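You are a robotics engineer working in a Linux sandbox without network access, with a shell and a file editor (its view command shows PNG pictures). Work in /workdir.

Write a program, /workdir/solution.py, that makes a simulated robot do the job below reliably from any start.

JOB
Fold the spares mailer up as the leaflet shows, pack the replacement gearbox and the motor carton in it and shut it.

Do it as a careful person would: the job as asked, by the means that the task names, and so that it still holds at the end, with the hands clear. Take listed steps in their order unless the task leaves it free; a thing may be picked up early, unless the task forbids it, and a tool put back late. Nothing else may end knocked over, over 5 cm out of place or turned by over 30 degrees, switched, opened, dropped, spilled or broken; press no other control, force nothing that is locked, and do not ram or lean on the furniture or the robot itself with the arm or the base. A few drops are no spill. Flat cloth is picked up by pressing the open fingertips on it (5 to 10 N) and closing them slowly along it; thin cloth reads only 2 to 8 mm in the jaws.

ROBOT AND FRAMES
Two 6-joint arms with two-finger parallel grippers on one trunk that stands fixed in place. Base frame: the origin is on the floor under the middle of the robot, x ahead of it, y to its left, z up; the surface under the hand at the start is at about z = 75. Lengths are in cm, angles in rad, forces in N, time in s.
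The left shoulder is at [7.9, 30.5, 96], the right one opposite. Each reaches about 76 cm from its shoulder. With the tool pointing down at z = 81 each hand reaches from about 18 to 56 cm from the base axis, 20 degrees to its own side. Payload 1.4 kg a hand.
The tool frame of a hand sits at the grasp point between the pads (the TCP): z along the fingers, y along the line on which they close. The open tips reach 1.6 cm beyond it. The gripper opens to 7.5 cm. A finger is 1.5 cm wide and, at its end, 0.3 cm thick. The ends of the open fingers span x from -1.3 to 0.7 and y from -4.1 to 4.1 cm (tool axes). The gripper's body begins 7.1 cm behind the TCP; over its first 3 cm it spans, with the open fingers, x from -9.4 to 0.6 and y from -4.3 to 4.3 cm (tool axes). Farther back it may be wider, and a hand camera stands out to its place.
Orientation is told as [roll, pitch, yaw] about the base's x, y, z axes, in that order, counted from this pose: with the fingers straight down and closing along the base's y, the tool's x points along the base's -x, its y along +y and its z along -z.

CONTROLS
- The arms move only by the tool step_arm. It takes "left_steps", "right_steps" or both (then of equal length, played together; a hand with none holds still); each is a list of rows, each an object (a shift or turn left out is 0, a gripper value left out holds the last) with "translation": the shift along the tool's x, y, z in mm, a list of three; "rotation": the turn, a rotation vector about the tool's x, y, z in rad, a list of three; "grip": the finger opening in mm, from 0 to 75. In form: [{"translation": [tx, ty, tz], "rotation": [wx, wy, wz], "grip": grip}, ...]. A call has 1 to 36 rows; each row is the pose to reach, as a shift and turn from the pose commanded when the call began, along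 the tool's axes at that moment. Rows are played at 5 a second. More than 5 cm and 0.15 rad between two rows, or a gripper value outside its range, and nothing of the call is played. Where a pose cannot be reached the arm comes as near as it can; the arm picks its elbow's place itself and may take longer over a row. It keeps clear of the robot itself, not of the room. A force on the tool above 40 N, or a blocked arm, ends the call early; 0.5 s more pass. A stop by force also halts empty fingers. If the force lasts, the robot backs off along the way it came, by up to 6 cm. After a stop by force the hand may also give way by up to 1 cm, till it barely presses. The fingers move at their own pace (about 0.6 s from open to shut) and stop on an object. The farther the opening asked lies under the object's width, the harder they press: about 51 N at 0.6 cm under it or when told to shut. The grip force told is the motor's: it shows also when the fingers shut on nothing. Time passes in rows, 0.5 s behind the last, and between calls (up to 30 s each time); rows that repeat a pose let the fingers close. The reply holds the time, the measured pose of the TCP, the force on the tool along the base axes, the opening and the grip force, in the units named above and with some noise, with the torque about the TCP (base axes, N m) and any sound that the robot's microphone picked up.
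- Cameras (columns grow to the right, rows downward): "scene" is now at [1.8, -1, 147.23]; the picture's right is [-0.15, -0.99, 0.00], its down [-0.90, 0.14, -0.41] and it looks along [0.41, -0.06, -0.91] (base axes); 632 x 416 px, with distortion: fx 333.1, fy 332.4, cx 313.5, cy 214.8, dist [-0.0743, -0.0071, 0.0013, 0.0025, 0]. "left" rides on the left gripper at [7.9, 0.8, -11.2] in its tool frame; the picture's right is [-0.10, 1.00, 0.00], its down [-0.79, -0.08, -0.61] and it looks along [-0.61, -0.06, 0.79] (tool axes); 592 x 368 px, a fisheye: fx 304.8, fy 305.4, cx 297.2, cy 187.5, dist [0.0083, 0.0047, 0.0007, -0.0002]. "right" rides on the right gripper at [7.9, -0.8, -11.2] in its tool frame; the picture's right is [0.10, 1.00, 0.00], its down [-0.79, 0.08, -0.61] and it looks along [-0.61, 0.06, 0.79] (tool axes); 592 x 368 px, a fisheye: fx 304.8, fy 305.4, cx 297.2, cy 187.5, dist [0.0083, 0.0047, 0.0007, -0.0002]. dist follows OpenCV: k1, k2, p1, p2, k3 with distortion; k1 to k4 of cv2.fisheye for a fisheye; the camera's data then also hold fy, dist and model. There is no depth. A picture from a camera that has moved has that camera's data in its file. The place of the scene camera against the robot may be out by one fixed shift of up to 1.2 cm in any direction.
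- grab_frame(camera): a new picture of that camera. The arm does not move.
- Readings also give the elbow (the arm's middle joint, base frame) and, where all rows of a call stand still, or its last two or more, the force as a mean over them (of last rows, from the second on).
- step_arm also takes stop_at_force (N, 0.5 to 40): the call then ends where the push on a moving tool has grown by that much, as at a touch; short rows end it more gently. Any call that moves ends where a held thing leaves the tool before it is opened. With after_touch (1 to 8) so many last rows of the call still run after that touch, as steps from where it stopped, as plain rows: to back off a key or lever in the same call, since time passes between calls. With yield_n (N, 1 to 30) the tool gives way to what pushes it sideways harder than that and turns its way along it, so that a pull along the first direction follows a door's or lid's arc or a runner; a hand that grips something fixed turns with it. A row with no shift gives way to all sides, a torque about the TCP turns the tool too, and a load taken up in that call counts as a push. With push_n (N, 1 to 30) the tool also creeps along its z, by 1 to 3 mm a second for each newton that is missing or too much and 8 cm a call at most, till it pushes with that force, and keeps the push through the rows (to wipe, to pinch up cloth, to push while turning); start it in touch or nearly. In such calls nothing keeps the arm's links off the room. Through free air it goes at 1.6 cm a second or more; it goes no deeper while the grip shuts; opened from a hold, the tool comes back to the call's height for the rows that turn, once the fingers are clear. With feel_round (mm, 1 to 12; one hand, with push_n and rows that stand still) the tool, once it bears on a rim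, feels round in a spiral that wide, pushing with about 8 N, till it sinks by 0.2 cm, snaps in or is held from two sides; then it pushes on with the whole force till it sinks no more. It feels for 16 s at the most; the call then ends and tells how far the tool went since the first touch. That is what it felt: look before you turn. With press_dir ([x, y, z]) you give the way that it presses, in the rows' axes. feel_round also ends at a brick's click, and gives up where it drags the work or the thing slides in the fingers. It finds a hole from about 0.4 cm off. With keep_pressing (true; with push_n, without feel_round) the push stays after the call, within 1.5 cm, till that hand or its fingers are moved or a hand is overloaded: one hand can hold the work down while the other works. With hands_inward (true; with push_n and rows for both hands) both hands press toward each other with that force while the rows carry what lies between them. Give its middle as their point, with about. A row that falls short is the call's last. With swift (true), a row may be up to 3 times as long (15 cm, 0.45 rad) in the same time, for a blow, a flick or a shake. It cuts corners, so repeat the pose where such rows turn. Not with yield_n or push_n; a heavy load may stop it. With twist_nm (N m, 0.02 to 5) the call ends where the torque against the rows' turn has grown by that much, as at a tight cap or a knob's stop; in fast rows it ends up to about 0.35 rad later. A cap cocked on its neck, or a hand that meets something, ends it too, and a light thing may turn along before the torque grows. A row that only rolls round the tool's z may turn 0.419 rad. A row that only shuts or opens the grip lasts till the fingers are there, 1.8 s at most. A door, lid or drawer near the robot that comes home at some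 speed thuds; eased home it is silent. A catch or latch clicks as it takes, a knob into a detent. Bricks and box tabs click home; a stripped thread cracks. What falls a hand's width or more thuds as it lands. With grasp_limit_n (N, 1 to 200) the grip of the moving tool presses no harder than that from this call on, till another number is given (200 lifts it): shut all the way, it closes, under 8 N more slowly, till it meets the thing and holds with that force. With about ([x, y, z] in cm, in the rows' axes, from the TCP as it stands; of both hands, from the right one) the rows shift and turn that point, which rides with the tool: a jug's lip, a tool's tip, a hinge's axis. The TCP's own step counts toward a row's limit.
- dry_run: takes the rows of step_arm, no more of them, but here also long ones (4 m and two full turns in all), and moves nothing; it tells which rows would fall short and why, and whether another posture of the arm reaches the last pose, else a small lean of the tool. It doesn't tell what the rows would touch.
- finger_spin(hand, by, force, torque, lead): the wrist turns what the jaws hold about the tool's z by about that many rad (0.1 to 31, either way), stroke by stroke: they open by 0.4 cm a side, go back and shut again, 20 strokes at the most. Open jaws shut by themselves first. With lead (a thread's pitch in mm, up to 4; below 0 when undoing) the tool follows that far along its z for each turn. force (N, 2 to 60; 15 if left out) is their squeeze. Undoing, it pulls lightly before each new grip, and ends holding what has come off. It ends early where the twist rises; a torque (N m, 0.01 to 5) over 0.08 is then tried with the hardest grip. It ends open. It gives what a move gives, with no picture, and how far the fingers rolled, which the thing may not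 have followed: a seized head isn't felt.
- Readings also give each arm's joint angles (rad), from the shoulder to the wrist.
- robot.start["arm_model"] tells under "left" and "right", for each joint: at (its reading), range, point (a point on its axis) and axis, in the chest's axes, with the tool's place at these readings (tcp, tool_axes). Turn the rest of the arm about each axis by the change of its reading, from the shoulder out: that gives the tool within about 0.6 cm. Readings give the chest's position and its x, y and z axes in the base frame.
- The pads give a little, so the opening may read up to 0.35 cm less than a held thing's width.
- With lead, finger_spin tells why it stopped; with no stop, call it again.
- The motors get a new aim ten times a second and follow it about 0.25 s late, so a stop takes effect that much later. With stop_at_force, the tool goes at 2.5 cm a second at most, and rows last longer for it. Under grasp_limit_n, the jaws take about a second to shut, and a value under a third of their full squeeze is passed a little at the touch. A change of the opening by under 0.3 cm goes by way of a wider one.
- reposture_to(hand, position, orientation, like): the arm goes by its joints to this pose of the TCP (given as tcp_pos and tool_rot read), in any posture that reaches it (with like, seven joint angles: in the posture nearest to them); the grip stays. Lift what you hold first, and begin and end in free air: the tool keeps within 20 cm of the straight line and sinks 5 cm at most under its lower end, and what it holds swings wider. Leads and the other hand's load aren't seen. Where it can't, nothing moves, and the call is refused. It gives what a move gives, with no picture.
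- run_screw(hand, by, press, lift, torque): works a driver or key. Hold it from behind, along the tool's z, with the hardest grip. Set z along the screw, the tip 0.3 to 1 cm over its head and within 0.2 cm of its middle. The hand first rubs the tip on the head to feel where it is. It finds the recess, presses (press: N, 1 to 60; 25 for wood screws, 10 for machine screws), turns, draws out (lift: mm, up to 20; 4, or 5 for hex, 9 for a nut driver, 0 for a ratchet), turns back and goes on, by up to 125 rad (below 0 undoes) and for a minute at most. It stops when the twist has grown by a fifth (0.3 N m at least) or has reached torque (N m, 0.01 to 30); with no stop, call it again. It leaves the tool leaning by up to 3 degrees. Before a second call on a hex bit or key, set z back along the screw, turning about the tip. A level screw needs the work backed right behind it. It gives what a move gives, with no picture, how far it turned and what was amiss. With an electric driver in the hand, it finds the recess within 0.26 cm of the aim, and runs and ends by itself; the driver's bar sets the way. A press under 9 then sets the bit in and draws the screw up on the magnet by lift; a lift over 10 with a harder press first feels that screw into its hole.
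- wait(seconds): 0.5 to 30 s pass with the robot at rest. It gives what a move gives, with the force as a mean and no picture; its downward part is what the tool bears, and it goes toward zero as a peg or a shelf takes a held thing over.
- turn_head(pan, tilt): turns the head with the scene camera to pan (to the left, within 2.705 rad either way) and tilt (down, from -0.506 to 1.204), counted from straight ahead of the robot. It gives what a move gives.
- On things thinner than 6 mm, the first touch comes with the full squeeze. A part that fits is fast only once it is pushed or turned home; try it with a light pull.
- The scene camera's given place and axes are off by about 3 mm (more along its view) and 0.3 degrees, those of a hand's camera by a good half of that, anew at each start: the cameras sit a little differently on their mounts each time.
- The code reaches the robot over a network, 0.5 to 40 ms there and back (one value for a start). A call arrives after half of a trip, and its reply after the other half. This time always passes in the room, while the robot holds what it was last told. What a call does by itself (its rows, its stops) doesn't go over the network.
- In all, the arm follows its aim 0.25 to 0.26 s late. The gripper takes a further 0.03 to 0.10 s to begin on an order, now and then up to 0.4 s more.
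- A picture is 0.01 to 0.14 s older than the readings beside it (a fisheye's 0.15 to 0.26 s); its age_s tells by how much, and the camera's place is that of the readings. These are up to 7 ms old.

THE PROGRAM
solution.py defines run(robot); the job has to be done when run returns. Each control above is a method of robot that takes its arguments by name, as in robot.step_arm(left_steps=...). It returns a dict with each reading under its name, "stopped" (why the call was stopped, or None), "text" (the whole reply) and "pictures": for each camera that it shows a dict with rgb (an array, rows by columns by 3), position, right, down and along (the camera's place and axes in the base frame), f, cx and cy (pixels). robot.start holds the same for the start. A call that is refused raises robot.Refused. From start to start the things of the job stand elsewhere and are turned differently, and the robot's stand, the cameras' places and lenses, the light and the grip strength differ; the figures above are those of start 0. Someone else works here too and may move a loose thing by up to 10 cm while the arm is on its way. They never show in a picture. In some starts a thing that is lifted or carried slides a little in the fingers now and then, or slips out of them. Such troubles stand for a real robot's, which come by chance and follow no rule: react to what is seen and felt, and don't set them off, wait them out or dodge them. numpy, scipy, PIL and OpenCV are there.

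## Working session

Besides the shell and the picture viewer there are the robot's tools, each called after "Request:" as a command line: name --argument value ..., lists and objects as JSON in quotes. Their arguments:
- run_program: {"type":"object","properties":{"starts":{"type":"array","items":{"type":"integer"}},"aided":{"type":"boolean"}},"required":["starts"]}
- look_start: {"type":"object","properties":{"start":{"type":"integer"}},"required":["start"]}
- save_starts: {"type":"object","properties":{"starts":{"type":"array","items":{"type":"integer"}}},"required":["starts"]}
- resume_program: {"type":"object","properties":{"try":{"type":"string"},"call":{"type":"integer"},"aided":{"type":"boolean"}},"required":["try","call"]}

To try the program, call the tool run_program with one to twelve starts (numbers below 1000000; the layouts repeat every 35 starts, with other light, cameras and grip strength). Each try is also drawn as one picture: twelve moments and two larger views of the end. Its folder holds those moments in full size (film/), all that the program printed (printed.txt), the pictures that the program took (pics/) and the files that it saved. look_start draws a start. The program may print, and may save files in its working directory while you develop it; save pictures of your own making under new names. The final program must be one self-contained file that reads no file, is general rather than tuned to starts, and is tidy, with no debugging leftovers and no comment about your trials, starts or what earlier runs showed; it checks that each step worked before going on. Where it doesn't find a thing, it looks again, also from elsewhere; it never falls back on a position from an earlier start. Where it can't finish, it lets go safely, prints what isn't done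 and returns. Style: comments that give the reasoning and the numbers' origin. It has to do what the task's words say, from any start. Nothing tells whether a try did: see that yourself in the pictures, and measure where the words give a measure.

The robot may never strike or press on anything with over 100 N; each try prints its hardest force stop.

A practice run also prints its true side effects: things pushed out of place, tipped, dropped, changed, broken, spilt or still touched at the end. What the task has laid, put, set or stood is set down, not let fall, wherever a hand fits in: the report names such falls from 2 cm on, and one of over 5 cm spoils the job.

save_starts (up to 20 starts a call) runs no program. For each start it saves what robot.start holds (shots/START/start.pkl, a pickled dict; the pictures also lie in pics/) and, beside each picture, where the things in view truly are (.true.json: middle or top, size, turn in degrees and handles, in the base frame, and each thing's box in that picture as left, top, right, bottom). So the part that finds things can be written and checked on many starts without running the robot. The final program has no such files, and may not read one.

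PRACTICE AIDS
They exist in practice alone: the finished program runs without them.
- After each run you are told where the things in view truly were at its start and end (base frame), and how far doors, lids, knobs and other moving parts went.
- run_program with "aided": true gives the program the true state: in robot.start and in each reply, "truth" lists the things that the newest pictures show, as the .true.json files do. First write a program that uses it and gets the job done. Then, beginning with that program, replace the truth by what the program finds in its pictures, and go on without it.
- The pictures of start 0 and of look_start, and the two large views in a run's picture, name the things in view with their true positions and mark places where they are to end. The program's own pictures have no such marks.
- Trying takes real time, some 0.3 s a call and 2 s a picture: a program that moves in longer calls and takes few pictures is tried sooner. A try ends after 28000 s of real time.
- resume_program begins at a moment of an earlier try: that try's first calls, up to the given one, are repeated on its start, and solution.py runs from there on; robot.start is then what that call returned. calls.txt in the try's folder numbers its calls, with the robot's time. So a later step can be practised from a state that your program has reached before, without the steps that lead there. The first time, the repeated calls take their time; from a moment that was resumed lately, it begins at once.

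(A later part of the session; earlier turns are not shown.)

View /workdir/tmp/m.png

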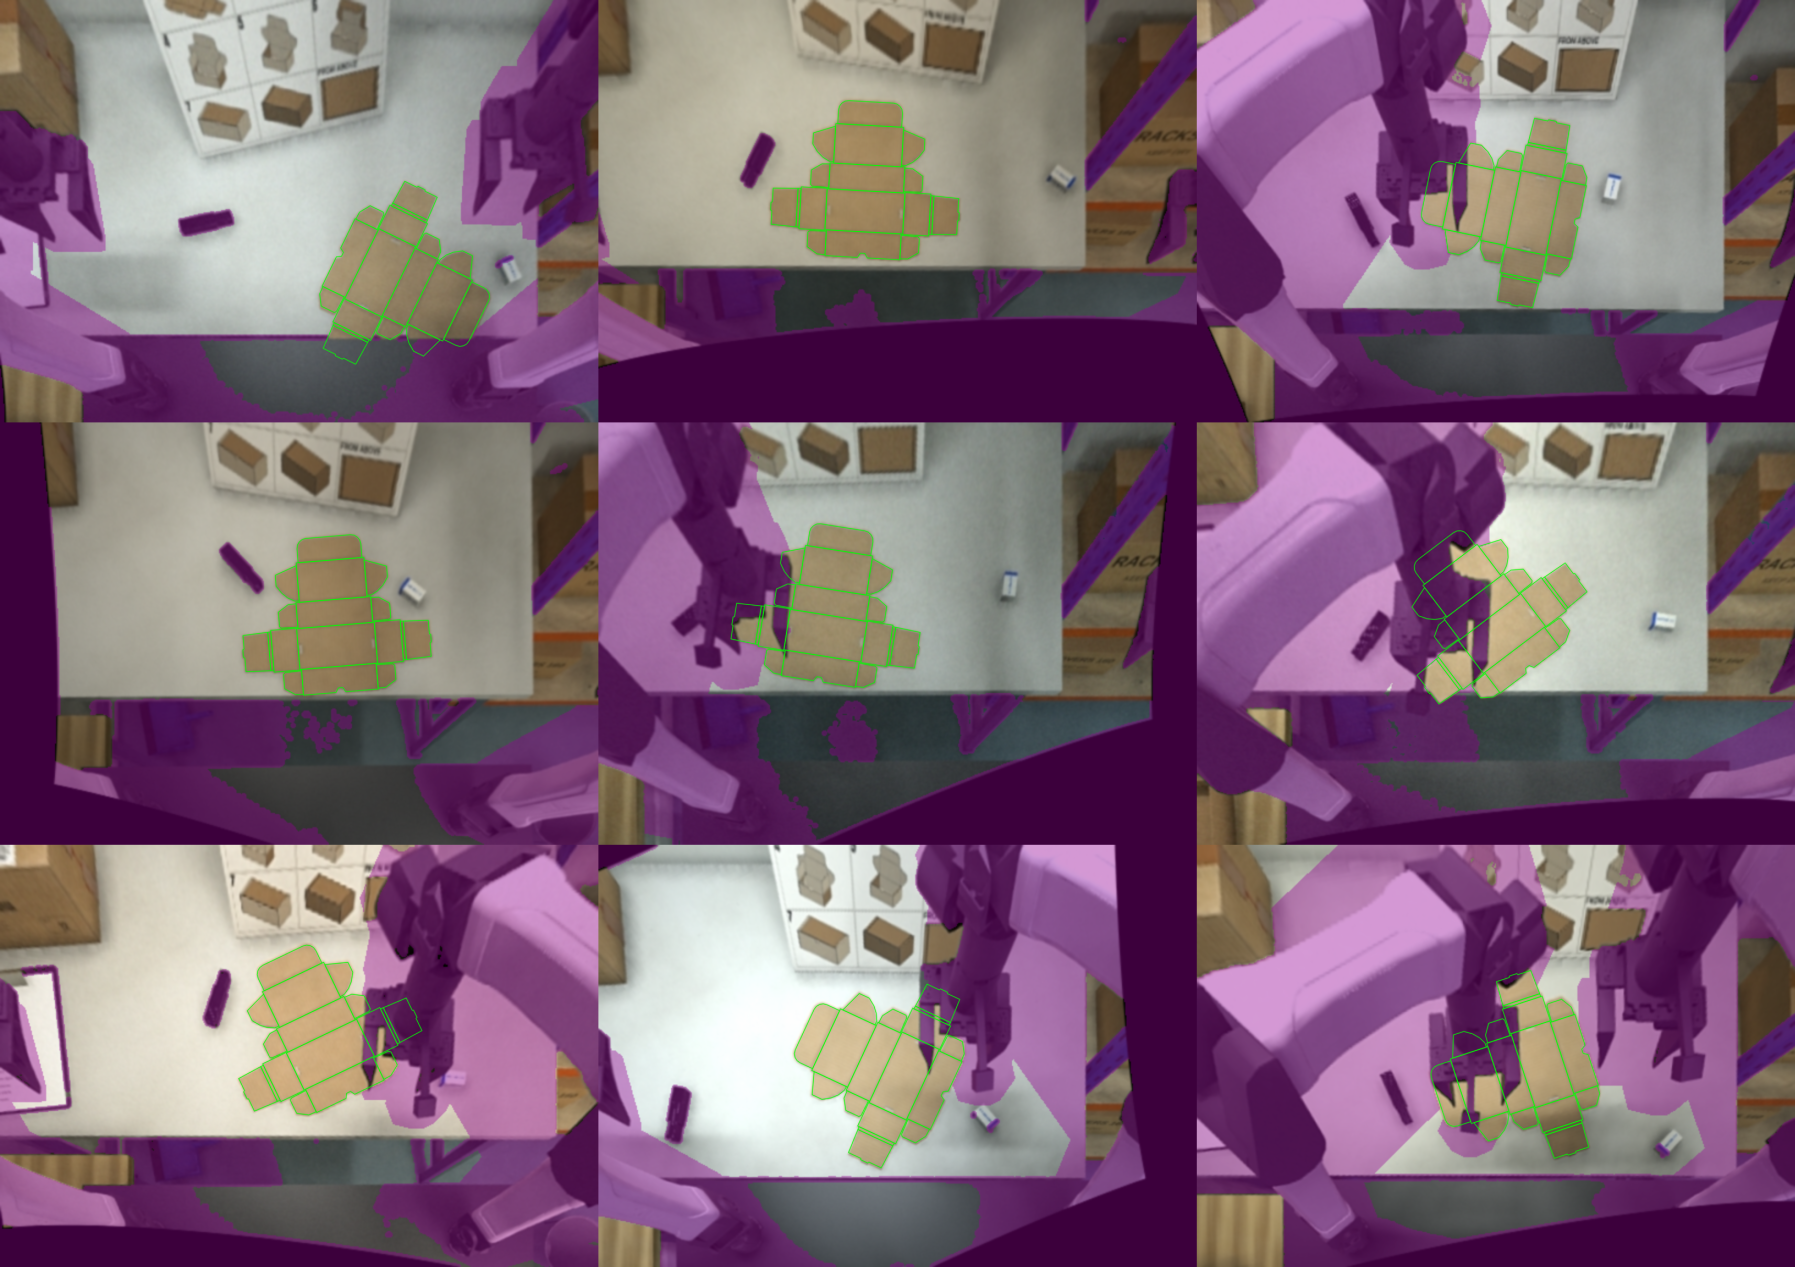

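```bash
cd /workdir && ls . src dev tmp | head -150 && wc -l src/* && cat src/p1.py
```

```text
.:
__pycache__
dev
pics
runs
shots
solution.py
src
start0
tmp

dev:
cal24.py
cam0.py
e1.py
e10.py
e11.py
e12.py
e13.py
e14.py
e15.py
e16.py
e17.py
e18.py
e19.py
e2.py
e20.py
e3.py
e4.py
e5.py
e6.py
e7.py
e8.py
e9.py
f.sh
fit0.py
h.py
last.sh
lib0.py
mk.sh
mk2.sh
mont.py
off.py
real.py
rep.py
st.py
te.py

src:
p1.py
p2.py
p3.py

tmp:
007_start24.pkl
007_start25.pkl
a.py
avg.png
b.py
c.py
f.py
f2.py
f3.py
f_002_right.png
f_003_left.png
f_005_left.png
f_008_right.png
f_013_right.png
f_014_left.png
f_025_right.png
geo.py
grid0.png
grid1.png
grid2.png
grid3.png
k.py
k2.py
m.png
m2.png
p3_old.py
p3_v2.py
p3_v3.py
p3_v4.py
r.py
s0.png
state.py
t.py
t2.py
t3.py
t4.py
t5.py
  240 src/p1.py
  376 src/p2.py
  393 src/p3.py
 1009 total
"""Fold a roll-end mailer, pack the gearbox and the motor carton in it and shut it.

Lengths are in cm and in the base frame unless said otherwise.
"""
import re

import cv2
import numpy as np
from scipy.spatial.transform import Rotation

TABLE = 75.0                        # height of the table top, from the task
UP = np.array([0.0, 0.0, 1.0])
HANDS = ("left", "right")
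SIGN = {"left": 1, "right": -1}     # the side of the base's y axis that an arm is on
OTHER = {"left": "right", "right": "left"}


class Failed(Exception):
    """A step could not be done; the text says which."""


def unit(v):
    v = np.asarray(v, float)
    return v / np.linalg.norm(v, axis=-1, keepdims=True)


def turn(vector):
    """The matrix of a rotation vector."""
    return cv2.Rodrigues(np.asarray(vector, float))[0]


def turn_of(matrix):
    """The rotation vector of a matrix."""
    return Rotation.from_matrix(matrix).as_rotvec()


def about_z(angle):
    return turn([0, 0, angle])


def wrap(angle, period=2 * np.pi):
    return (angle + period / 2) % period - period / 2


def cosd(degrees):
    return np.cos(np.radians(degrees))


def sind(degrees):
    return np.sin(np.radians(degrees))


# ------------------------------------------------------------------------------------ arms

# Link lengths and joint ranges are those of robot.start["arm_model"].
SHOULDER = np.array([6.0, 30.0, 96.0])
SHOULDER_OFFSET, UPPER_ARM, FOREARM, ELBOW_OFFSET, WRIST_LINK = 2.0, 26.4, 24.5, 6.0, 7.4
WRIST_IN_TOOL = np.array([-4.4, 0.0, -16.63])
JOINT_LOW = np.array([-2.58, -1.536, 0.035, -1.536, 0.035, -2.059])
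JOINT_HIGH = np.array([3.019, 2.059, 3.054, 1.536, 3.106, 2.059])
STIFFNESS = np.array([80, 80, 80, 10, 10, 10]) * 100.0   # N cm/rad: joint torque over joint lag
TOOL_DOWN = np.diag([-1.0, 1.0, -1.0])
CAMERA_IN_TOOL = np.array([7.9, 0.0, -11.2])
PLATE = (18.5, 87.5)                # a hand camera must be ahead of this x or above this z (by dry_run)
TIP = np.array([0.0, 0.0, 1.3])     # where the shut fingertips touch, in the tool frame


def forward(hand, q):
    """The fingertips' place and the tool's axes, and each joint's place and axis."""
    s = SIGN[hand]
    shoulder = SHOULDER * [1, s, 1]
    plane = about_z(-s * q[0])
    pivot = shoulder + plane[:, 0] * SHOULDER_OFFSET
    elbow = pivot + plane @ turn([0, q[1], 0]) @ [0, 0, UPPER_ARM]
    fore = plane @ turn([0, q[1] + q[2] - np.pi / 2, 0])
    knuckle = elbow + fore @ [FOREARM, 0, ELBOW_OFFSET]
    link = fore @ turn([0, q[3] - np.pi / 2, 0])
    wrist = knuckle - link[:, 2] * WRIST_LINK
    flange = link @ turn([s * (q[4] - np.pi / 2), 0, 0])
    axes = flange @ about_z(s * q[5]) @ TOOL_DOWN
    places = np.array([shoulder, pivot, elbow, knuckle, wrist, wrist])
    spins = np.array([-s * UP, plane[:, 1], plane[:, 1], plane[:, 1], s * link[:, 0], s * flange[:, 2]])
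    return wrist + axes @ (TIP - WRIST_IN_TOOL), axes, places, spins


def inverse(hand, tip, axes):
    """The joint angles for a pose, and the room (rad) left to the nearest limit."""
    s = SIGN[hand]
    wrist = tip + axes @ (WRIST_IN_TOOL - TIP) - SHOULDER * [1, s, 1]
    bearing = np.arctan2(wrist[1], wrist[0])
    local = about_z(-bearing) @ axes @ TOOL_DOWN
    pitch = np.arctan2(local[0, 2], local[2, 2])
    roll = -np.arcsin(np.clip(local[1, 2], -1, 1))
    spin = np.arctan2(local[1, 0], local[1, 1])
    out = np.hypot(wrist[0], wrist[1]) - SHOULDER_OFFSET + WRIST_LINK * np.sin(pitch)
    up = wrist[2] + WRIST_LINK * np.cos(pitch)
    fore, span = np.hypot(FOREARM, ELBOW_OFFSET), np.hypot(out, up)
    bend = np.arccos(np.clip((span ** 2 - UPPER_ARM ** 2 - fore ** 2) / (2 * UPPER_ARM * fore), -1, 1))
    lift = np.arctan2(out, up) - np.arctan2(fore * np.sin(bend), UPPER_ARM + fore * np.cos(bend))
    elbow = bend + np.arctan2(ELBOW_OFFSET, FOREARM)
    q = np.array([-s * bearing, lift, elbow, pitch + np.pi - lift - elbow, np.pi / 2 + s * roll, s * spin])
    return q, min((q - JOINT_LOW).min(), (JOINT_HIGH - q).min(), (UPPER_ARM + fore - span) / 10)


class Pose:
    """The point between the fingertips, the tool's axes, the opening and the force (N) to exert."""

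    def __init__(self, tip, axes, grip=0.0, force=(0, 0, 0)):
        self.tip, self.axes, self.grip, self.force = np.asarray(tip, float), axes, grip, np.asarray(force, float)

    def shifted(self, by):
        return Pose(self.tip + by, self.axes, self.grip, self.force)

    def raised(self, by):
        return self.shifted(by * UP)

    def backed(self, by):
        """Drawn back along the fingers."""
        return self.shifted(-by * self.axes[:, 2])

    def gripping(self, grip):
        return Pose(self.tip, self.axes, grip, self.force)

    def pushing(self, force):
        return Pose(self.tip, self.axes, self.grip, force * np.ones(3))

    def toward(self, other, share):
        swing = turn(share * turn_of(other.axes @ self.axes.T))
        return Pose(self.tip + share * (other.tip - self.tip), swing @ self.axes, other.grip,
                    self.force + share * (other.force - self.force))


class Arms:
    """Moves the hands to true poses; `error(hand, q)` tells how the truth differs from the readings."""

    def __init__(self, robot, error):
        self.robot, self.error, self.reply = robot, error, robot.start
        self.sent = {hand: self.reading(hand) for hand in HANDS}
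        self.aim = {hand: self.pose(hand) for hand in HANDS}

    def joints(self, hand):
        return np.delete(np.array(self.reply[hand + "_joint angles"], float), 2)  # the third is a dummy

    def width(self, hand):
        return self.reply[hand + "_width"]

    def reading(self, hand):
        axes = Rotation.from_euler("xyz", self.reply[hand + "_tool_rot"]).as_matrix() @ TOOL_DOWN
        return Pose(self.reply[hand + "_tcp_pos"] + axes @ TIP, axes, self.width(hand))

    def pose(self, hand):
        """Where the hand truly is."""
        read, off = self.reading(hand), self.error(hand, self.joints(hand))
        return Pose(read.tip + off[:3], turn(off[3:]) @ read.axes, read.grip)

    def order(self, hand, pose):
        """The pose to command so that the hand truly comes to `pose`."""
        asked = pose
        for _ in range(2):
            off = self.error(hand, inverse(hand, asked.tip, asked.axes)[0])
            asked = Pose(pose.tip - off[:3], turn(-off[3:]) @ pose.axes, pose.grip)
        if pose.force.any():
            # The joints are springs: lead each by the torque that the force asks of it.
            q = inverse(hand, asked.tip, asked.axes)[0]
            tip, _, places, spins = forward(hand, q)
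            lead = np.cross(spins, tip - places) @ pose.force / STIFFNESS
            asked = Pose(*forward(hand, q + lead)[:2], pose.grip)
        return asked

    def exerted(self, hand):
        """The force at the fingertips, from how far the joints lag; friction blurs each lag alike."""
        q, sent = self.joints(hand), self.sent[hand]
        tip, _, places, spins = forward(hand, q)
        lag = inverse(hand, sent.tip, sent.axes)[0] - q
        return np.linalg.lstsq(np.cross(spins, tip - places) / STIFFNESS[:, None], lag, rcond=None)[0]

    def room(self, hand, pose):
        """How far a pose is from the joints' ends (rad) and from the robot's own plate (dm)."""
        asked = self.order(hand, pose)
        camera = asked.tip + asked.axes @ (CAMERA_IN_TOOL - TIP)
        plate = min(max(camera[0] - PLATE[0], camera[2] - PLATE[1]), asked.tip[0] - PLATE[0] + 1.5) / 10
        return min(inverse(hand, asked.tip, asked.axes)[1], plate)

    def move(self, paths, speed=20.0, settle=0, tries=3, **options):
        """Take each hand named in `paths` through its poses at `speed` cm/s, in step with the other."""
        paths = {hand: [path] if isinstance(path, Pose) else list(path) for hand, path in paths.items()}
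        rows = {hand: [self.aim[hand]] for hand in paths}
        for leg in range(max(map(len, paths.values()))):
            ends = {hand: (rows[hand][-1], path[min(leg, len(path) - 1)]) for hand, path in paths.items()}
            # Five rows are played a second, and a row may turn by 0.15 rad at most.
            asked = [(self.order(hand, a), self.order(hand, b)) for hand, (a, b) in ends.items()]
            count = int(np.ceil(max(max(np.linalg.norm(b.tip - a.tip) / (speed / 5),
                                        np.linalg.norm(turn_of(b.axes @ a.axes.T)) / 0.125, 1)
                                    for a, b in asked)))
            for a, b in ends.values():
                if b.tip[2] < TABLE + 0.8:      # land at 2.5 cm/s, or the touch is a blow
                    count = max(count, int(np.ceil((a.tip[2] - b.tip[2]) / 0.51)))
            for hand, (a, b) in ends.items():
                rows[hand] += [a.toward(b, (k + 1) / count) for k in range(count)]
        rows = {hand: poses[1:] + poses[-1:] * settle for hand, poses in rows.items()}
        for first in range(0, len(next(iter(rows.values()))), 36):
            self._play({hand: poses[first:first + 36] for hand, poses in rows.items()}, tries, options)
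        return self.reply

    def wait(self, seconds):
        self.reply = self.robot.wait(seconds=seconds)

    def _play(self, rows, tries, options):
        steps, orders = {}, {}
        for hand, poses in rows.items():
            origin = self.sent[hand]
            orders[hand] = [self.order(hand, pose) for pose in poses]
            steps[hand + "_steps"] = [
                {"translation": (10 * (origin.axes.T @ (p.tip - p.axes @ TIP - origin.tip) + TIP)).tolist(),
                 "rotation": turn_of(origin.axes.T @ p.axes).tolist(),
                 "grip": float(np.clip(10 * p.grip, 0, 75))} for p in orders[hand]]
        self.reply = self.robot.step_arm(**steps, **options)
        for hand in rows:
            self.sent[hand], self.aim[hand] = orders[hand][-1], rows[hand][-1]
        stopped, text = self.reply["stopped"], self.reply["text"]
        if stopped or "out of reach" in text:
            # A stop slackens both arms. Most come from a short knock, or from jaws that close
            # further as card gives way, so the rest of the way is tried again, slowly.
            done = re.search(r"stopped in row (\d+)", text)
            rest = {hand: rows[hand][int(done[1]) - 1:] if done and hand in rows else [] for hand in HANDS}
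            rest = {hand: rest[hand] + [self.aim[hand]] for hand in HANDS}
            self.anchor()
            if not stopped or tries == 1:
                raise Failed("a move was cut short")
            self.move(rest, 6, 1, tries - 1)

    def anchor(self):
        """Make the commanded poses known again, by commanding those that are read."""
        for hand in HANDS:
            self.sent[hand], self.aim[hand] = self.reading(hand), self.pose(hand).gripping(self.aim[hand].grip)
            try:
                self.reply = self.robot.reposture_to(hand=hand, position=self.reply[hand + "_tcp_pos"],
                                                     orientation=self.reply[hand + "_tool_rot"])
            except self.robot.Refused:
                pass                    # the reading is within a few millimetres of the command anyway
```

```bash
cd /workdir && cat src/p2.py
```

```text
# ---------------------------------------------------------------------------------- the mailer

CARD = 0.25                         # the card's thickness, as the jaws read it


def mirrored(half):
    return half + [(-x, y) for x, y in reversed(half)]


def cut_blank():
    """Each panel's parent, a point of its crease, the way it points from there, and its outline.

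    Measured on hand camera pictures of the flat blank: x runs along the base, y toward the lid.
    """
    ear = np.array([(8.49, 4.95), (12.2, 5.05), (12.65, 5.4), (12.65, 8.7), (10.3, 10.22), (8.49, 10.3)])
    panels = {
        "base": (None, (0, 0), (1, 0), mirrored([(8.83, -4.65), (8.83, 4.65)])),
        "front wall": ("base", (0, -4.65), (0, -1),
                       mirrored([(8.49, -4.65), (8.49, -10.5), (1.1, -10.5), (0.5, -9.5)])),
        "back wall": ("base", (0, 4.65), (0, 1), mirrored([(8.49, 4.65), (8.49, 10.53)])),
        "lid": ("back wall", (0, 10.53), (0, 1), mirrored([(7.7, 10.53), (7.7, 19.5)])),
        "tuck flap": ("lid", (0, 19.5), (0, 1),
                      mirrored([(7.25, 19.5), (7.25, 22.65), (7.08, 23.5), (6.6, 24.2), (5.9, 24.68), (5.05, 24.85)]))}
    on_each_side = {
        "front ear": ("front wall", 8.49, ear * [1, -1]),
        "back ear": ("back wall", 8.49, ear),
        "wing": ("lid", 7.7, [(7.7, 10.85), (8.7, 10.9), (10.2, 11.7), (11.5, 12.9), (12.65, 14.6),
                              (12.65, 17.1), (7.7, 18.9)]),
        "outer wall": ("base", 8.83, [(8.83, -4.75), (14.72, -4.75), (14.72, 4.75), (8.83, 4.75)]),
        "wall top": ("outer wall", 14.72, [(14.72, -4.4), (15.41, -4.37), (15.41, 4.37), (14.72, 4.4)]),
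        "inner wall": ("wall top", 15.41, [(15.41, -4.37), (21.05, -4.1), (21.05, -1), (21.35, -0.9),
                                           (21.35, 0.9), (21.05, 1), (21.05, 4.1), (15.41, 4.37)])}
    for side in HANDS:              # left and right as the robot sees them when the front wall faces it
        s = -SIGN[side]
        for name, (parent, crease, outline) in on_each_side.items():
            parent = parent if parent in panels else f"{side} {parent}"
            panels[f"{side} {name}"] = (parent, (s * crease, 0), (s, 0), np.array(outline) * [s, 1])
    return {name: (parent, *(np.insert(np.array(v, float), 2, 0, -1) for v in rest))
            for name, (parent, *rest) in panels.items()}


PANELS = cut_blank()


def fold(place, angle):
    """Each panel's corners and normal, for a mailer at `place` (x, y, yaw) with its creases at `angle`."""
    frames, panels = {None: (about_z(place[2]), np.array([place[0], place[1], TABLE + CARD / 2]))}, {}
    for name, (parent, point, way, outline) in PANELS.items():
        axes, origin = frames[parent]
        bent = axes @ turn(np.radians(angle.get(name, 0)) * np.array([way[1], -way[0], 0]))
        frames[name] = bent, origin + (axes - bent) @ point
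        panels[name] = outline @ bent.T + frames[name][1], bent[:, 2]
    return panels


def rim_of_blank():
    """Points 4 mm apart on the flat blank's rim, and the rim's outward normals there."""
    outlines = [outline for *_, outline in PANELS.values()]

    def on_card(point):
        return any(cv2.pointPolygonTest(np.float32(o[:, :2]), tuple(point[:2]), True) > -0.3 for o in outlines)

    rim = []
    for outline in outlines:
        for a, b in zip(outline, np.roll(outline, 1, 0)):
            count, normal = int(np.linalg.norm(b - a) / 0.4), np.cross(unit(b - a), UP)
            points = [a + (b - a) * (k + 0.5) / count for k in range(count)]
            rim += [(point, n) for point in points for n in (normal, -normal) if not on_card(point + 0.8 * n)]
    return np.array(rim).transpose(1, 0, 2)


RIM, RIM_NORMALS = rim_of_blank()
PARTS = {"gearbox": (11.4, 2.6, 2.1), "motor carton": (5.2, 2.8, 2.0)}      # length, width, height


# ------------------------------------------------------------------------------------- seeing

PER_CM = 4                          # pixels of the map, about what the head camera resolves
CORNER = np.array([-66.0, 0.0])     # y and x of the map's first pixel: y runs along rows, x down columns
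MAP_X, MAP_Y = np.mgrid[CORNER[1]:96:1 / PER_CM, CORNER[0]:70:1 / PER_CM]


def on_map(points):
    return (np.asarray(points)[..., 1::-1] - CORNER) * PER_CM


def paint(polygons, shape=MAP_X.shape, fine=1):
    """How much of each pixel the polygons (in pixels) cover, drawn `fine` times finer."""
    canvas = np.zeros((shape[0] * fine, shape[1] * fine), np.uint8)
    for polygon in polygons:
        cv2.fillPoly(canvas, [np.int32(np.round(16 * ((polygon + 0.5) * fine - 0.5)))], 255, shift=4)
    return cv2.resize(canvas, shape[::-1], interpolation=cv2.INTER_AREA) / np.float32(255)


def blur(image, sigma):
    return cv2.GaussianBlur(np.float32(image), (0, 0), sigma)


def distance_from(mask):
    """Each map pixel's distance in cm from the nearest pixel of the mask."""
    return cv2.distanceTransform(np.uint8(~mask), cv2.DIST_L2, 5) / PER_CM


def brownness(rgb, sample):
    """0 for the table's hue and 1 for the card's; both are learnt from the pixels `sample`."""
    hue = np.log((rgb[..., 0] + 4) / (rgb[..., 2] + 4))
    lit = hue[sample & (rgb[..., 0] > 0.55 * np.percentile(rgb[sample, 0], 90))]
    table, card = np.percentile(lit, [20, 95])
    for _ in range(5):
        split = (table + card) / 2
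        table, card = np.median(lit[lit <= split]), np.median(lit[lit >= split])
    return (hue - table) / max(card - table, 0.2)


class Camera:
    """A picture and the place it was taken from."""

    def __init__(self, picture):
        self.rgb, self.position = np.float32(picture["rgb"]), np.array(picture["position"], float)
        self.axes = turn(turn_of(np.column_stack([picture[axis] for axis in ("right", "down", "along")])))
        self.lens = picture

    def pixels(self, points, shift=np.zeros(6)):
        """Where points appear when the camera is moved and turned by `shift`."""
        x, y, z = np.moveaxis((points - self.position - shift[:3]) @ turn(shift[3:]) @ self.axes, -1, 0)
        k = self.lens["dist"]
        if self.lens["model"] == "fisheye":
            radius = np.hypot(x, y) + 1e-9
            angle = np.arctan2(radius, z)
            gain = angle * np.polyval([*k[::-1], 1], np.minimum(angle, 1.5) ** 2) / radius
            u, v = x * gain, y * gain
        else:
            x, y = x / np.maximum(z, 1e-3), y / np.maximum(z, 1e-3)
            r2 = np.minimum(x * x + y * y, 2.0)
            gain = np.polyval([k[4], k[1], k[0], 1], r2)
            u = x * gain + 2 * k[2] * x * y + k[3] * (r2 + 2 * x * x)
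            v = y * gain + 2 * k[3] * x * y + k[2] * (r2 + 2 * y * y)
        return np.stack([u * self.lens["f"] + self.lens["cx"], v * self.lens["fy"] + self.lens["cy"]], -1)

    def overhead(self, height=0.0):
        """The picture as a map of the plane at `height` over the table."""
        pixels = self.pixels(np.stack([MAP_X, MAP_Y, np.full_like(MAP_X, TABLE + height)], -1))
        return cv2.remap(self.rgb, np.float32(pixels), None, cv2.INTER_LINEAR)

    def cast(self, points, height=0.0):
        """Where points show on that map."""
        rays = points - self.position
        return on_map(self.position + rays * (TABLE + height - self.position[2]) / np.minimum(rays[..., 2:], -5))


class Calibration:
    """How each hand's true pose differs from its readings, learnt from its camera's views of the blank.

    The difference is taken as a sum of small causes, each scaled to its usual size: zero errors
    of the joints, the mounts of the gripper and of the shoulder, and sag under the links' weight.
    """
    CAUSES = 21

    def __init__(self):
        self.mean = {hand: np.zeros(self.CAUSES) for hand in HANDS}
        self.spread = {hand: np.eye(self.CAUSES) for hand in HANDS}

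    @staticmethod
    def effects(hand, q, point=None):
        """How each cause shifts (cm) and turns (rad) a point of the hand, the fingertips if none is given."""
        tip, axes, places, spins = forward(hand, q)
        point = tip if point is None else point

        def turning(about, through):
            return np.radians(np.vstack([np.cross(about, point - through).T, about.T]))

        # The links' weights (N) and middles, and from them the torque (N m) on each joint.
        weights = np.array([14.4, 9.6, 4.6, 3.9, 6.9])
        middles = np.vstack([(places[1:5] + places[2:6]) / 2, tip + axes @ [-4.4, 0, -10.3]])
        load = [weights[j - 1:] @ np.cross(UP, middles[j - 1:] - places[j]) @ spins[j] / 100 for j in range(1, 5)]
        joints, still = turning(spins, places), np.zeros((3, 3))
        return np.hstack([1.5 * joints, 0.15 * np.vstack([axes, still]), 0.3 * turning(axes.T, tip),
                          np.vstack([np.eye(3), still]), turning(np.eye(3)[:2], places[0]),
                          joints[:, 1:5] * (np.array(load) - [7, 5, 0.5, 0]) * [0.1, 0.1, 0.5, 0.5]])

    def __call__(self, hand, q):
        return self.effects(hand, q) @ self.mean[hand]

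    def correct(self, hand, q, camera):
        shift = self.effects(hand, q, camera.position) @ self.mean[hand]
        camera.position, camera.axes = camera.position + shift[:3], turn(shift[3:]) @ camera.axes

    def learn(self, hand, q, camera, place):
        """Take in one view of the flat blank at `place`; tells whether its rim was found."""
        effects, spread = self.effects(hand, q, camera.position), self.spread[hand]
        self.correct(hand, q, camera)
        # What the causes leave unexplained in a single view: about 1 mm and 0.2 degrees.
        doubt = effects @ spread @ effects.T + np.diag([0.08] * 3 + [0.0035] * 3) ** 2
        shift, noise, found = self.fit_rim(camera, place, 4 * doubt)
        surprise = shift @ np.linalg.solve(doubt + noise, shift)
        note(f'#rim {hand} {found} surprise {surprise:.0f} {np.round(shift * [1, 1, 1, 57, 57, 57], 2).tolist()}', 0)
        if found < 70 or surprise > 60:
            return False
        gain = spread @ effects.T @ np.linalg.inv(doubt + noise)
        self.mean[hand] = self.mean[hand] + gain @ shift
        self.spread[hand] = spread - gain @ effects @ spread
        return True

    @staticmethod
    def fit_rim(camera, place, doubt):
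        """The camera's shift that lays the rim on the card's edges, its covariance, and how many points fit."""
        rgb = blur(camera.rgb, 0.8)
        light = rgb.sum(-1) / np.percentile(rgb.sum(-1), 90)
        brown = brownness(rgb, light > 0)
        card = np.float32(brown * light / np.median(light[brown > min(0.6, np.percentile(brown, 99))]))
        square = np.ones((9, 9), np.uint8)
        fingers = cv2.dilate(cv2.erode(np.uint8(light < 0.42), square), square, iterations=2)
        points = RIM @ about_z(place[2]).T + [place[0], place[1], TABLE + CARD]
        outward = RIM_NORMALS @ about_z(place[2]).T
        shift, prior = np.zeros(6), np.linalg.inv(doubt)
        for reach in (60, 45, 30, 20, 12, 8, 5, 4, 4):      # pixels; 6 degrees are 32 of them
            seen = camera.pixels(points, shift)
            normal = unit(camera.pixels(points + 0.05 * np.cross(UP, outward), shift) - seen) @ [[0, 1], [-1, 0]]
            steps = np.arange(-reach - 1.5, reach + 1.6, 0.5)
            line = np.float32(seen[:, None] + steps[:, None] * normal[:, None])
            value = cv2.remap(card, line, None, cv2.INTER_LINEAR)
            hidden = cv2.remap(fingers, line, None, cv2.INTER_NEAREST, borderValue=1) > 0
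            drop = np.where(hidden[:, :-6] | hidden[:, 6:], 0, value[:, :-6] - value[:, 6:]).clip(1e-3)
            steps = steps[3:-3]
            nearest = steps[(drop.clip(0, 0.8) * (1 - 0.4 * abs(steps) / reach)).argmax(1)]
            drop *= abs(steps - nearest[:, None]) <= 3
            edge = seen + normal * ((drop ** 4) @ steps / (drop ** 4).sum(1))[:, None]
            clear, scatter = drop.max(1) > 0.3, max(0.7, reach / 5)
            for _ in range(3):
                misses = np.array([((camera.pixels(points, shift + 1e-4 * step) - edge) * normal).sum(1)
                                   for step in np.eye(7, 6, -1)])
                slopes = (misses[1:] - misses[0]) / 1e-4
                weight = clear / (scatter ** 2 + misses[0] ** 2) / 4        # neighbours err alike
                knowledge = slopes * weight @ slopes.T + prior
                shift = shift - np.linalg.solve(knowledge, slopes * weight @ misses[0] + prior @ shift)
        return shift, np.linalg.inv(knowledge), np.sum(clear & (abs(misses[0]) < 1))


class Eyes:
    """Follows the mailer with the head camera: its `place` and each crease's `angle` in degrees."""

    def __init__(self, arms):
        self.arms, self.place, self.angle = arms, None, dict.fromkeys(PANELS, 0.0)
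        self.rise = 0.0                                 # how much higher the camera is than it says
        self.backdrop = np.zeros(MAP_X.shape, bool)     # other brown things, such as the leaflet's drawings

    def snap(self):
        self.camera = Camera(self.arms.robot.grab_frame(camera="scene")["pictures"]["scene"])
        self.camera.position[2] += self.rise
        self.develop()

    def develop(self):
        """Sort the map's pixels into card, not card, and those that tell nothing."""
        self.rgb = blur(self.camera.overhead(), 0.6)
        middle = (abs(MAP_X - 42) < 18) & (abs(MAP_Y) < 35)
        brown = brownness(self.rgb, middle)
        self.card = np.clip(1.6 * brown - 0.3, 0, 1)
        self.light = self.rgb[..., 1] / np.percentile(self.rgb[middle, 1], 80)
        self.hidden = self.robot_mask()
        covered = self.hidden | (distance_from((self.light < 0.3) & (brown < 0.4)) < 0.6)
        self.telling = np.where(self.card > 0.5, ~self.backdrop, ~covered)

    def robot_mask(self):
        """The map's pixels that the arms may hide, from hulls a little wider than their parts."""
        cube = np.array(list(np.ndindex(2, 2, 2))) * 2 - 1
        ball = np.vstack([unit(cube), np.eye(3), -np.eye(3)])
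        parts = []
        for hand in HANDS:
            tip, _, places, _ = forward(hand, self.arms.joints(hand))
            pose = self.arms.pose(hand)
            jaw = pose.grip / 2

            def on_tool(*points):
                return [pose.tip + pose.axes @ (np.array([x, s * y, z]) - TIP) for x, y, z in points for s in (1, -1)]

            joints = places + pose.tip - tip
            parts += [(joints[1:3], 8), (joints[2:4], 9), (joints[3:5], 7.5),
                      (on_tool(WRIST_IN_TOOL, (-4.4, 0, -10)), 5),
                      (on_tool((0.7, jaw, 1.3), (-0.4, jaw, 1.3), (0.7, jaw + 2.3, -6), (-7.5, jaw + 2.3, -5.2)), 1),
                      (on_tool((0.6, 4.9, -7), (-9.4, 4.9, -7), (0.6, 4.9, -10), (-9.4, 4.9, -10)), 1.2),
                      (on_tool((0, 0.5, -9.5), (8.3, 0.8, -12)), 2), (on_tool((8.3, 0.8, -12)), 3.2)]
        return paint([cv2.convexHull(np.float32(self.camera.cast(np.vstack([p + radius * ball for p in points]))))
                      for points, radius in parts]) > 0

    def outline(self, place, angle):
        """Both faces of every panel as polygons on the map."""
        return [self.camera.cast(corners + face * normal) for corners, normal in fold(place, angle).values()
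                for face in (-CARD / 2, CARD / 2)]

    def fit(self, place, angle, leeway, start=None):
        """Lay the mailer's outline on the card pixels; gives the cost, the place and the angles.

        The creases in `leeway` may differ from `angle` by about so many degrees, and begin at `start`.
        """
        names = list(leeway)
        reach = np.vstack(self.outline(place, angle) + self.outline(place, self.angle))
        low = np.int32(np.clip(reach.min(0) - 6 * PER_CM, 0, np.array(MAP_X.shape[::-1]) - 2))
        high = np.int32(np.maximum(reach.max(0) + 6 * PER_CM, low + 2))
        window = np.s_[low[1]:high[1], low[0]:high[0]]
        card, telling = self.card[window], self.telling[window]

        def miss(values, sigma):
            polygons = self.outline(values[:3], {**angle, **dict(zip(names, values[3:]))})
            return blur((paint([p - low for p in polygons], card.shape, 3) - card) * telling, sigma).ravel()

        expected = np.array([*place, *(angle[name] for name in names)], float)
        values = np.array([*place, *((start or angle)[name] for name in names)], float)
        prior = 1 / np.array([3, 3, 0.2, *leeway.values()]) ** 2
        nudges = np.array([0.12, 0.12, 0.01] + [1.5] * len(names))
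        for sigma in (5, 5, 5, 5, 2.5, 2.5, 2.5, 1, 1, 1):
            now = miss(values, sigma)
            nudges = -nudges                                # one-sided slopes err less when they alternate
            slopes = np.array([miss(values + step, sigma) - now for step in np.diag(nudges)]) / nudges[:, None]
            step = np.linalg.solve(slopes @ slopes.T + np.diag(prior), slopes @ now + prior * (values - expected))
            values = values - np.clip(step, -15 * abs(nudges), 15 * abs(nudges))
        cost = np.sum(miss(values, 1) ** 2) + prior @ (values - expected) ** 2
        return cost / PER_CM ** 2, values[:3], {**angle, **dict(zip(names, values[3:]))}

    def search(self, near, angle):
        """The likeliest places of the mailer on the whole table, one for each sixth of a turn."""
        evidence = np.float32((2 * self.card - 1) * self.telling)
        evidence[(MAP_X > 78) | (abs(MAP_Y) > 52)] = -0.5           # beyond the table's free part
        evidence, found = np.pad(evidence, 60), []
        for yaw in np.radians(np.arange(0, 360, 6)):
            polygons = self.outline([*near[:2], yaw], angle)
            low, high = np.vstack(polygons).min(0), np.vstack(polygons).max(0)
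            shape = paint([p - low + 8 for p in polygons], tuple(np.int32(high - low)[::-1] + 16))
            _, score, _, at = cv2.minMaxLoc(cv2.matchTemplate(evidence, 2 * shape - (blur(shape, 3) > 0.02), cv2.TM_CCORR))
            found.append((score, *(near[:2] + (at - low - 52)[::-1] / PER_CM), yaw))
        return [np.array(best[1:]) for best in sorted((max(found[k:k + 10]) for k in range(0, 60, 10)), reverse=True)]

    def find_blank(self):
        """Find the flat blank, and from its size on the map the head camera's true height."""
        self.snap()
        cost, self.place, _ = min((self.fit(place, self.angle, {}) for place in self.search([40, 0], self.angle)[:2]),
                                  key=lambda fit: fit[0])
        told, rises, costs = self.camera.position[2] - self.rise, (-2, -1, 0, 1, 2), []
        for rise in rises:
            self.camera.position[2] = told + rise
            self.develop()
            costs.append(self.fit(self.place, self.angle, {})[0])
        curve = np.polyfit(rises, costs, 2)
        self.rise = np.clip(-curve[1] / (2 * max(curve[0], 1e-3)), -1.8, 1.8)
        self.camera.position[2] = told + self.rise
        self.develop()
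        cost, self.place, _ = self.fit(self.place, self.angle, {})
        blank = distance_from(paint(self.outline(self.place, self.angle)) > 0)
        self.backdrop = distance_from((self.card > 0.5) & (blank > 1.5)) < 0.6
        return cost

    def find_part(self, name, camera=None):
        """Where a part lies (x, y, yaw) and how well its picture matches there, from -1 to 1."""
        length, width, height = PARTS[name]
        camera, dark = camera or self.camera, name == "gearbox"
        # The gearbox is black all over; the carton has a white top with a blue band at one end.
        rgb = camera.overhead(height / 2 if dark else height)
        light = rgb / np.percentile(rgb[(rgb[..., 1] > 0) & (self.card < 0.5) & (abs(MAP_X - 42) < 18)], 80, axis=0)
        if dark:
            likely = blur(light[..., 1], 2) < 0.4
        else:
            likely = distance_from(blur(light[..., 2] - 1.25 * light[..., 0], 1) > 0.1) < 2.8
            likely &= blur(light[..., 1], 3) > 0.65
        likely &= (abs(MAP_X - 43) < 28) & (abs(MAP_Y) < 62) & ~self.hidden
        size, best = int(length + 4) * PER_CM + 1, (-1, 0, 0, 0)
        x, y = (np.mgrid[:size, :size] - size // 2) / PER_CM
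        red = np.pad(np.float32(light[..., 0]), size // 2)
        for yaw in np.radians(np.arange(0, 180 if dark else 360, 3 if dark else 5)):
            along, across = x * np.cos(yaw) + y * np.sin(yaw), y * np.cos(yaw) - x * np.sin(yaw)
            outside = np.maximum(abs(along) - length / 2, abs(across) - width / 2)
            shape = -1.0 * (outside < 0.3) if dark else (outside < 0) * np.where(along < 0.75 - length / 2, -2, 1)
            score = cv2.matchTemplate(red, blur(shape, 1), cv2.TM_CCOEFF_NORMED, mask=np.float32(outside < 1.4))
            _, score, _, at = cv2.minMaxLoc(np.where(likely & (score <= 1), score, -1))
            best = max(best, (score, MAP_X[at[::-1]], MAP_Y[at[::-1]], yaw))
        return np.array(best[1:]), best[0]
```

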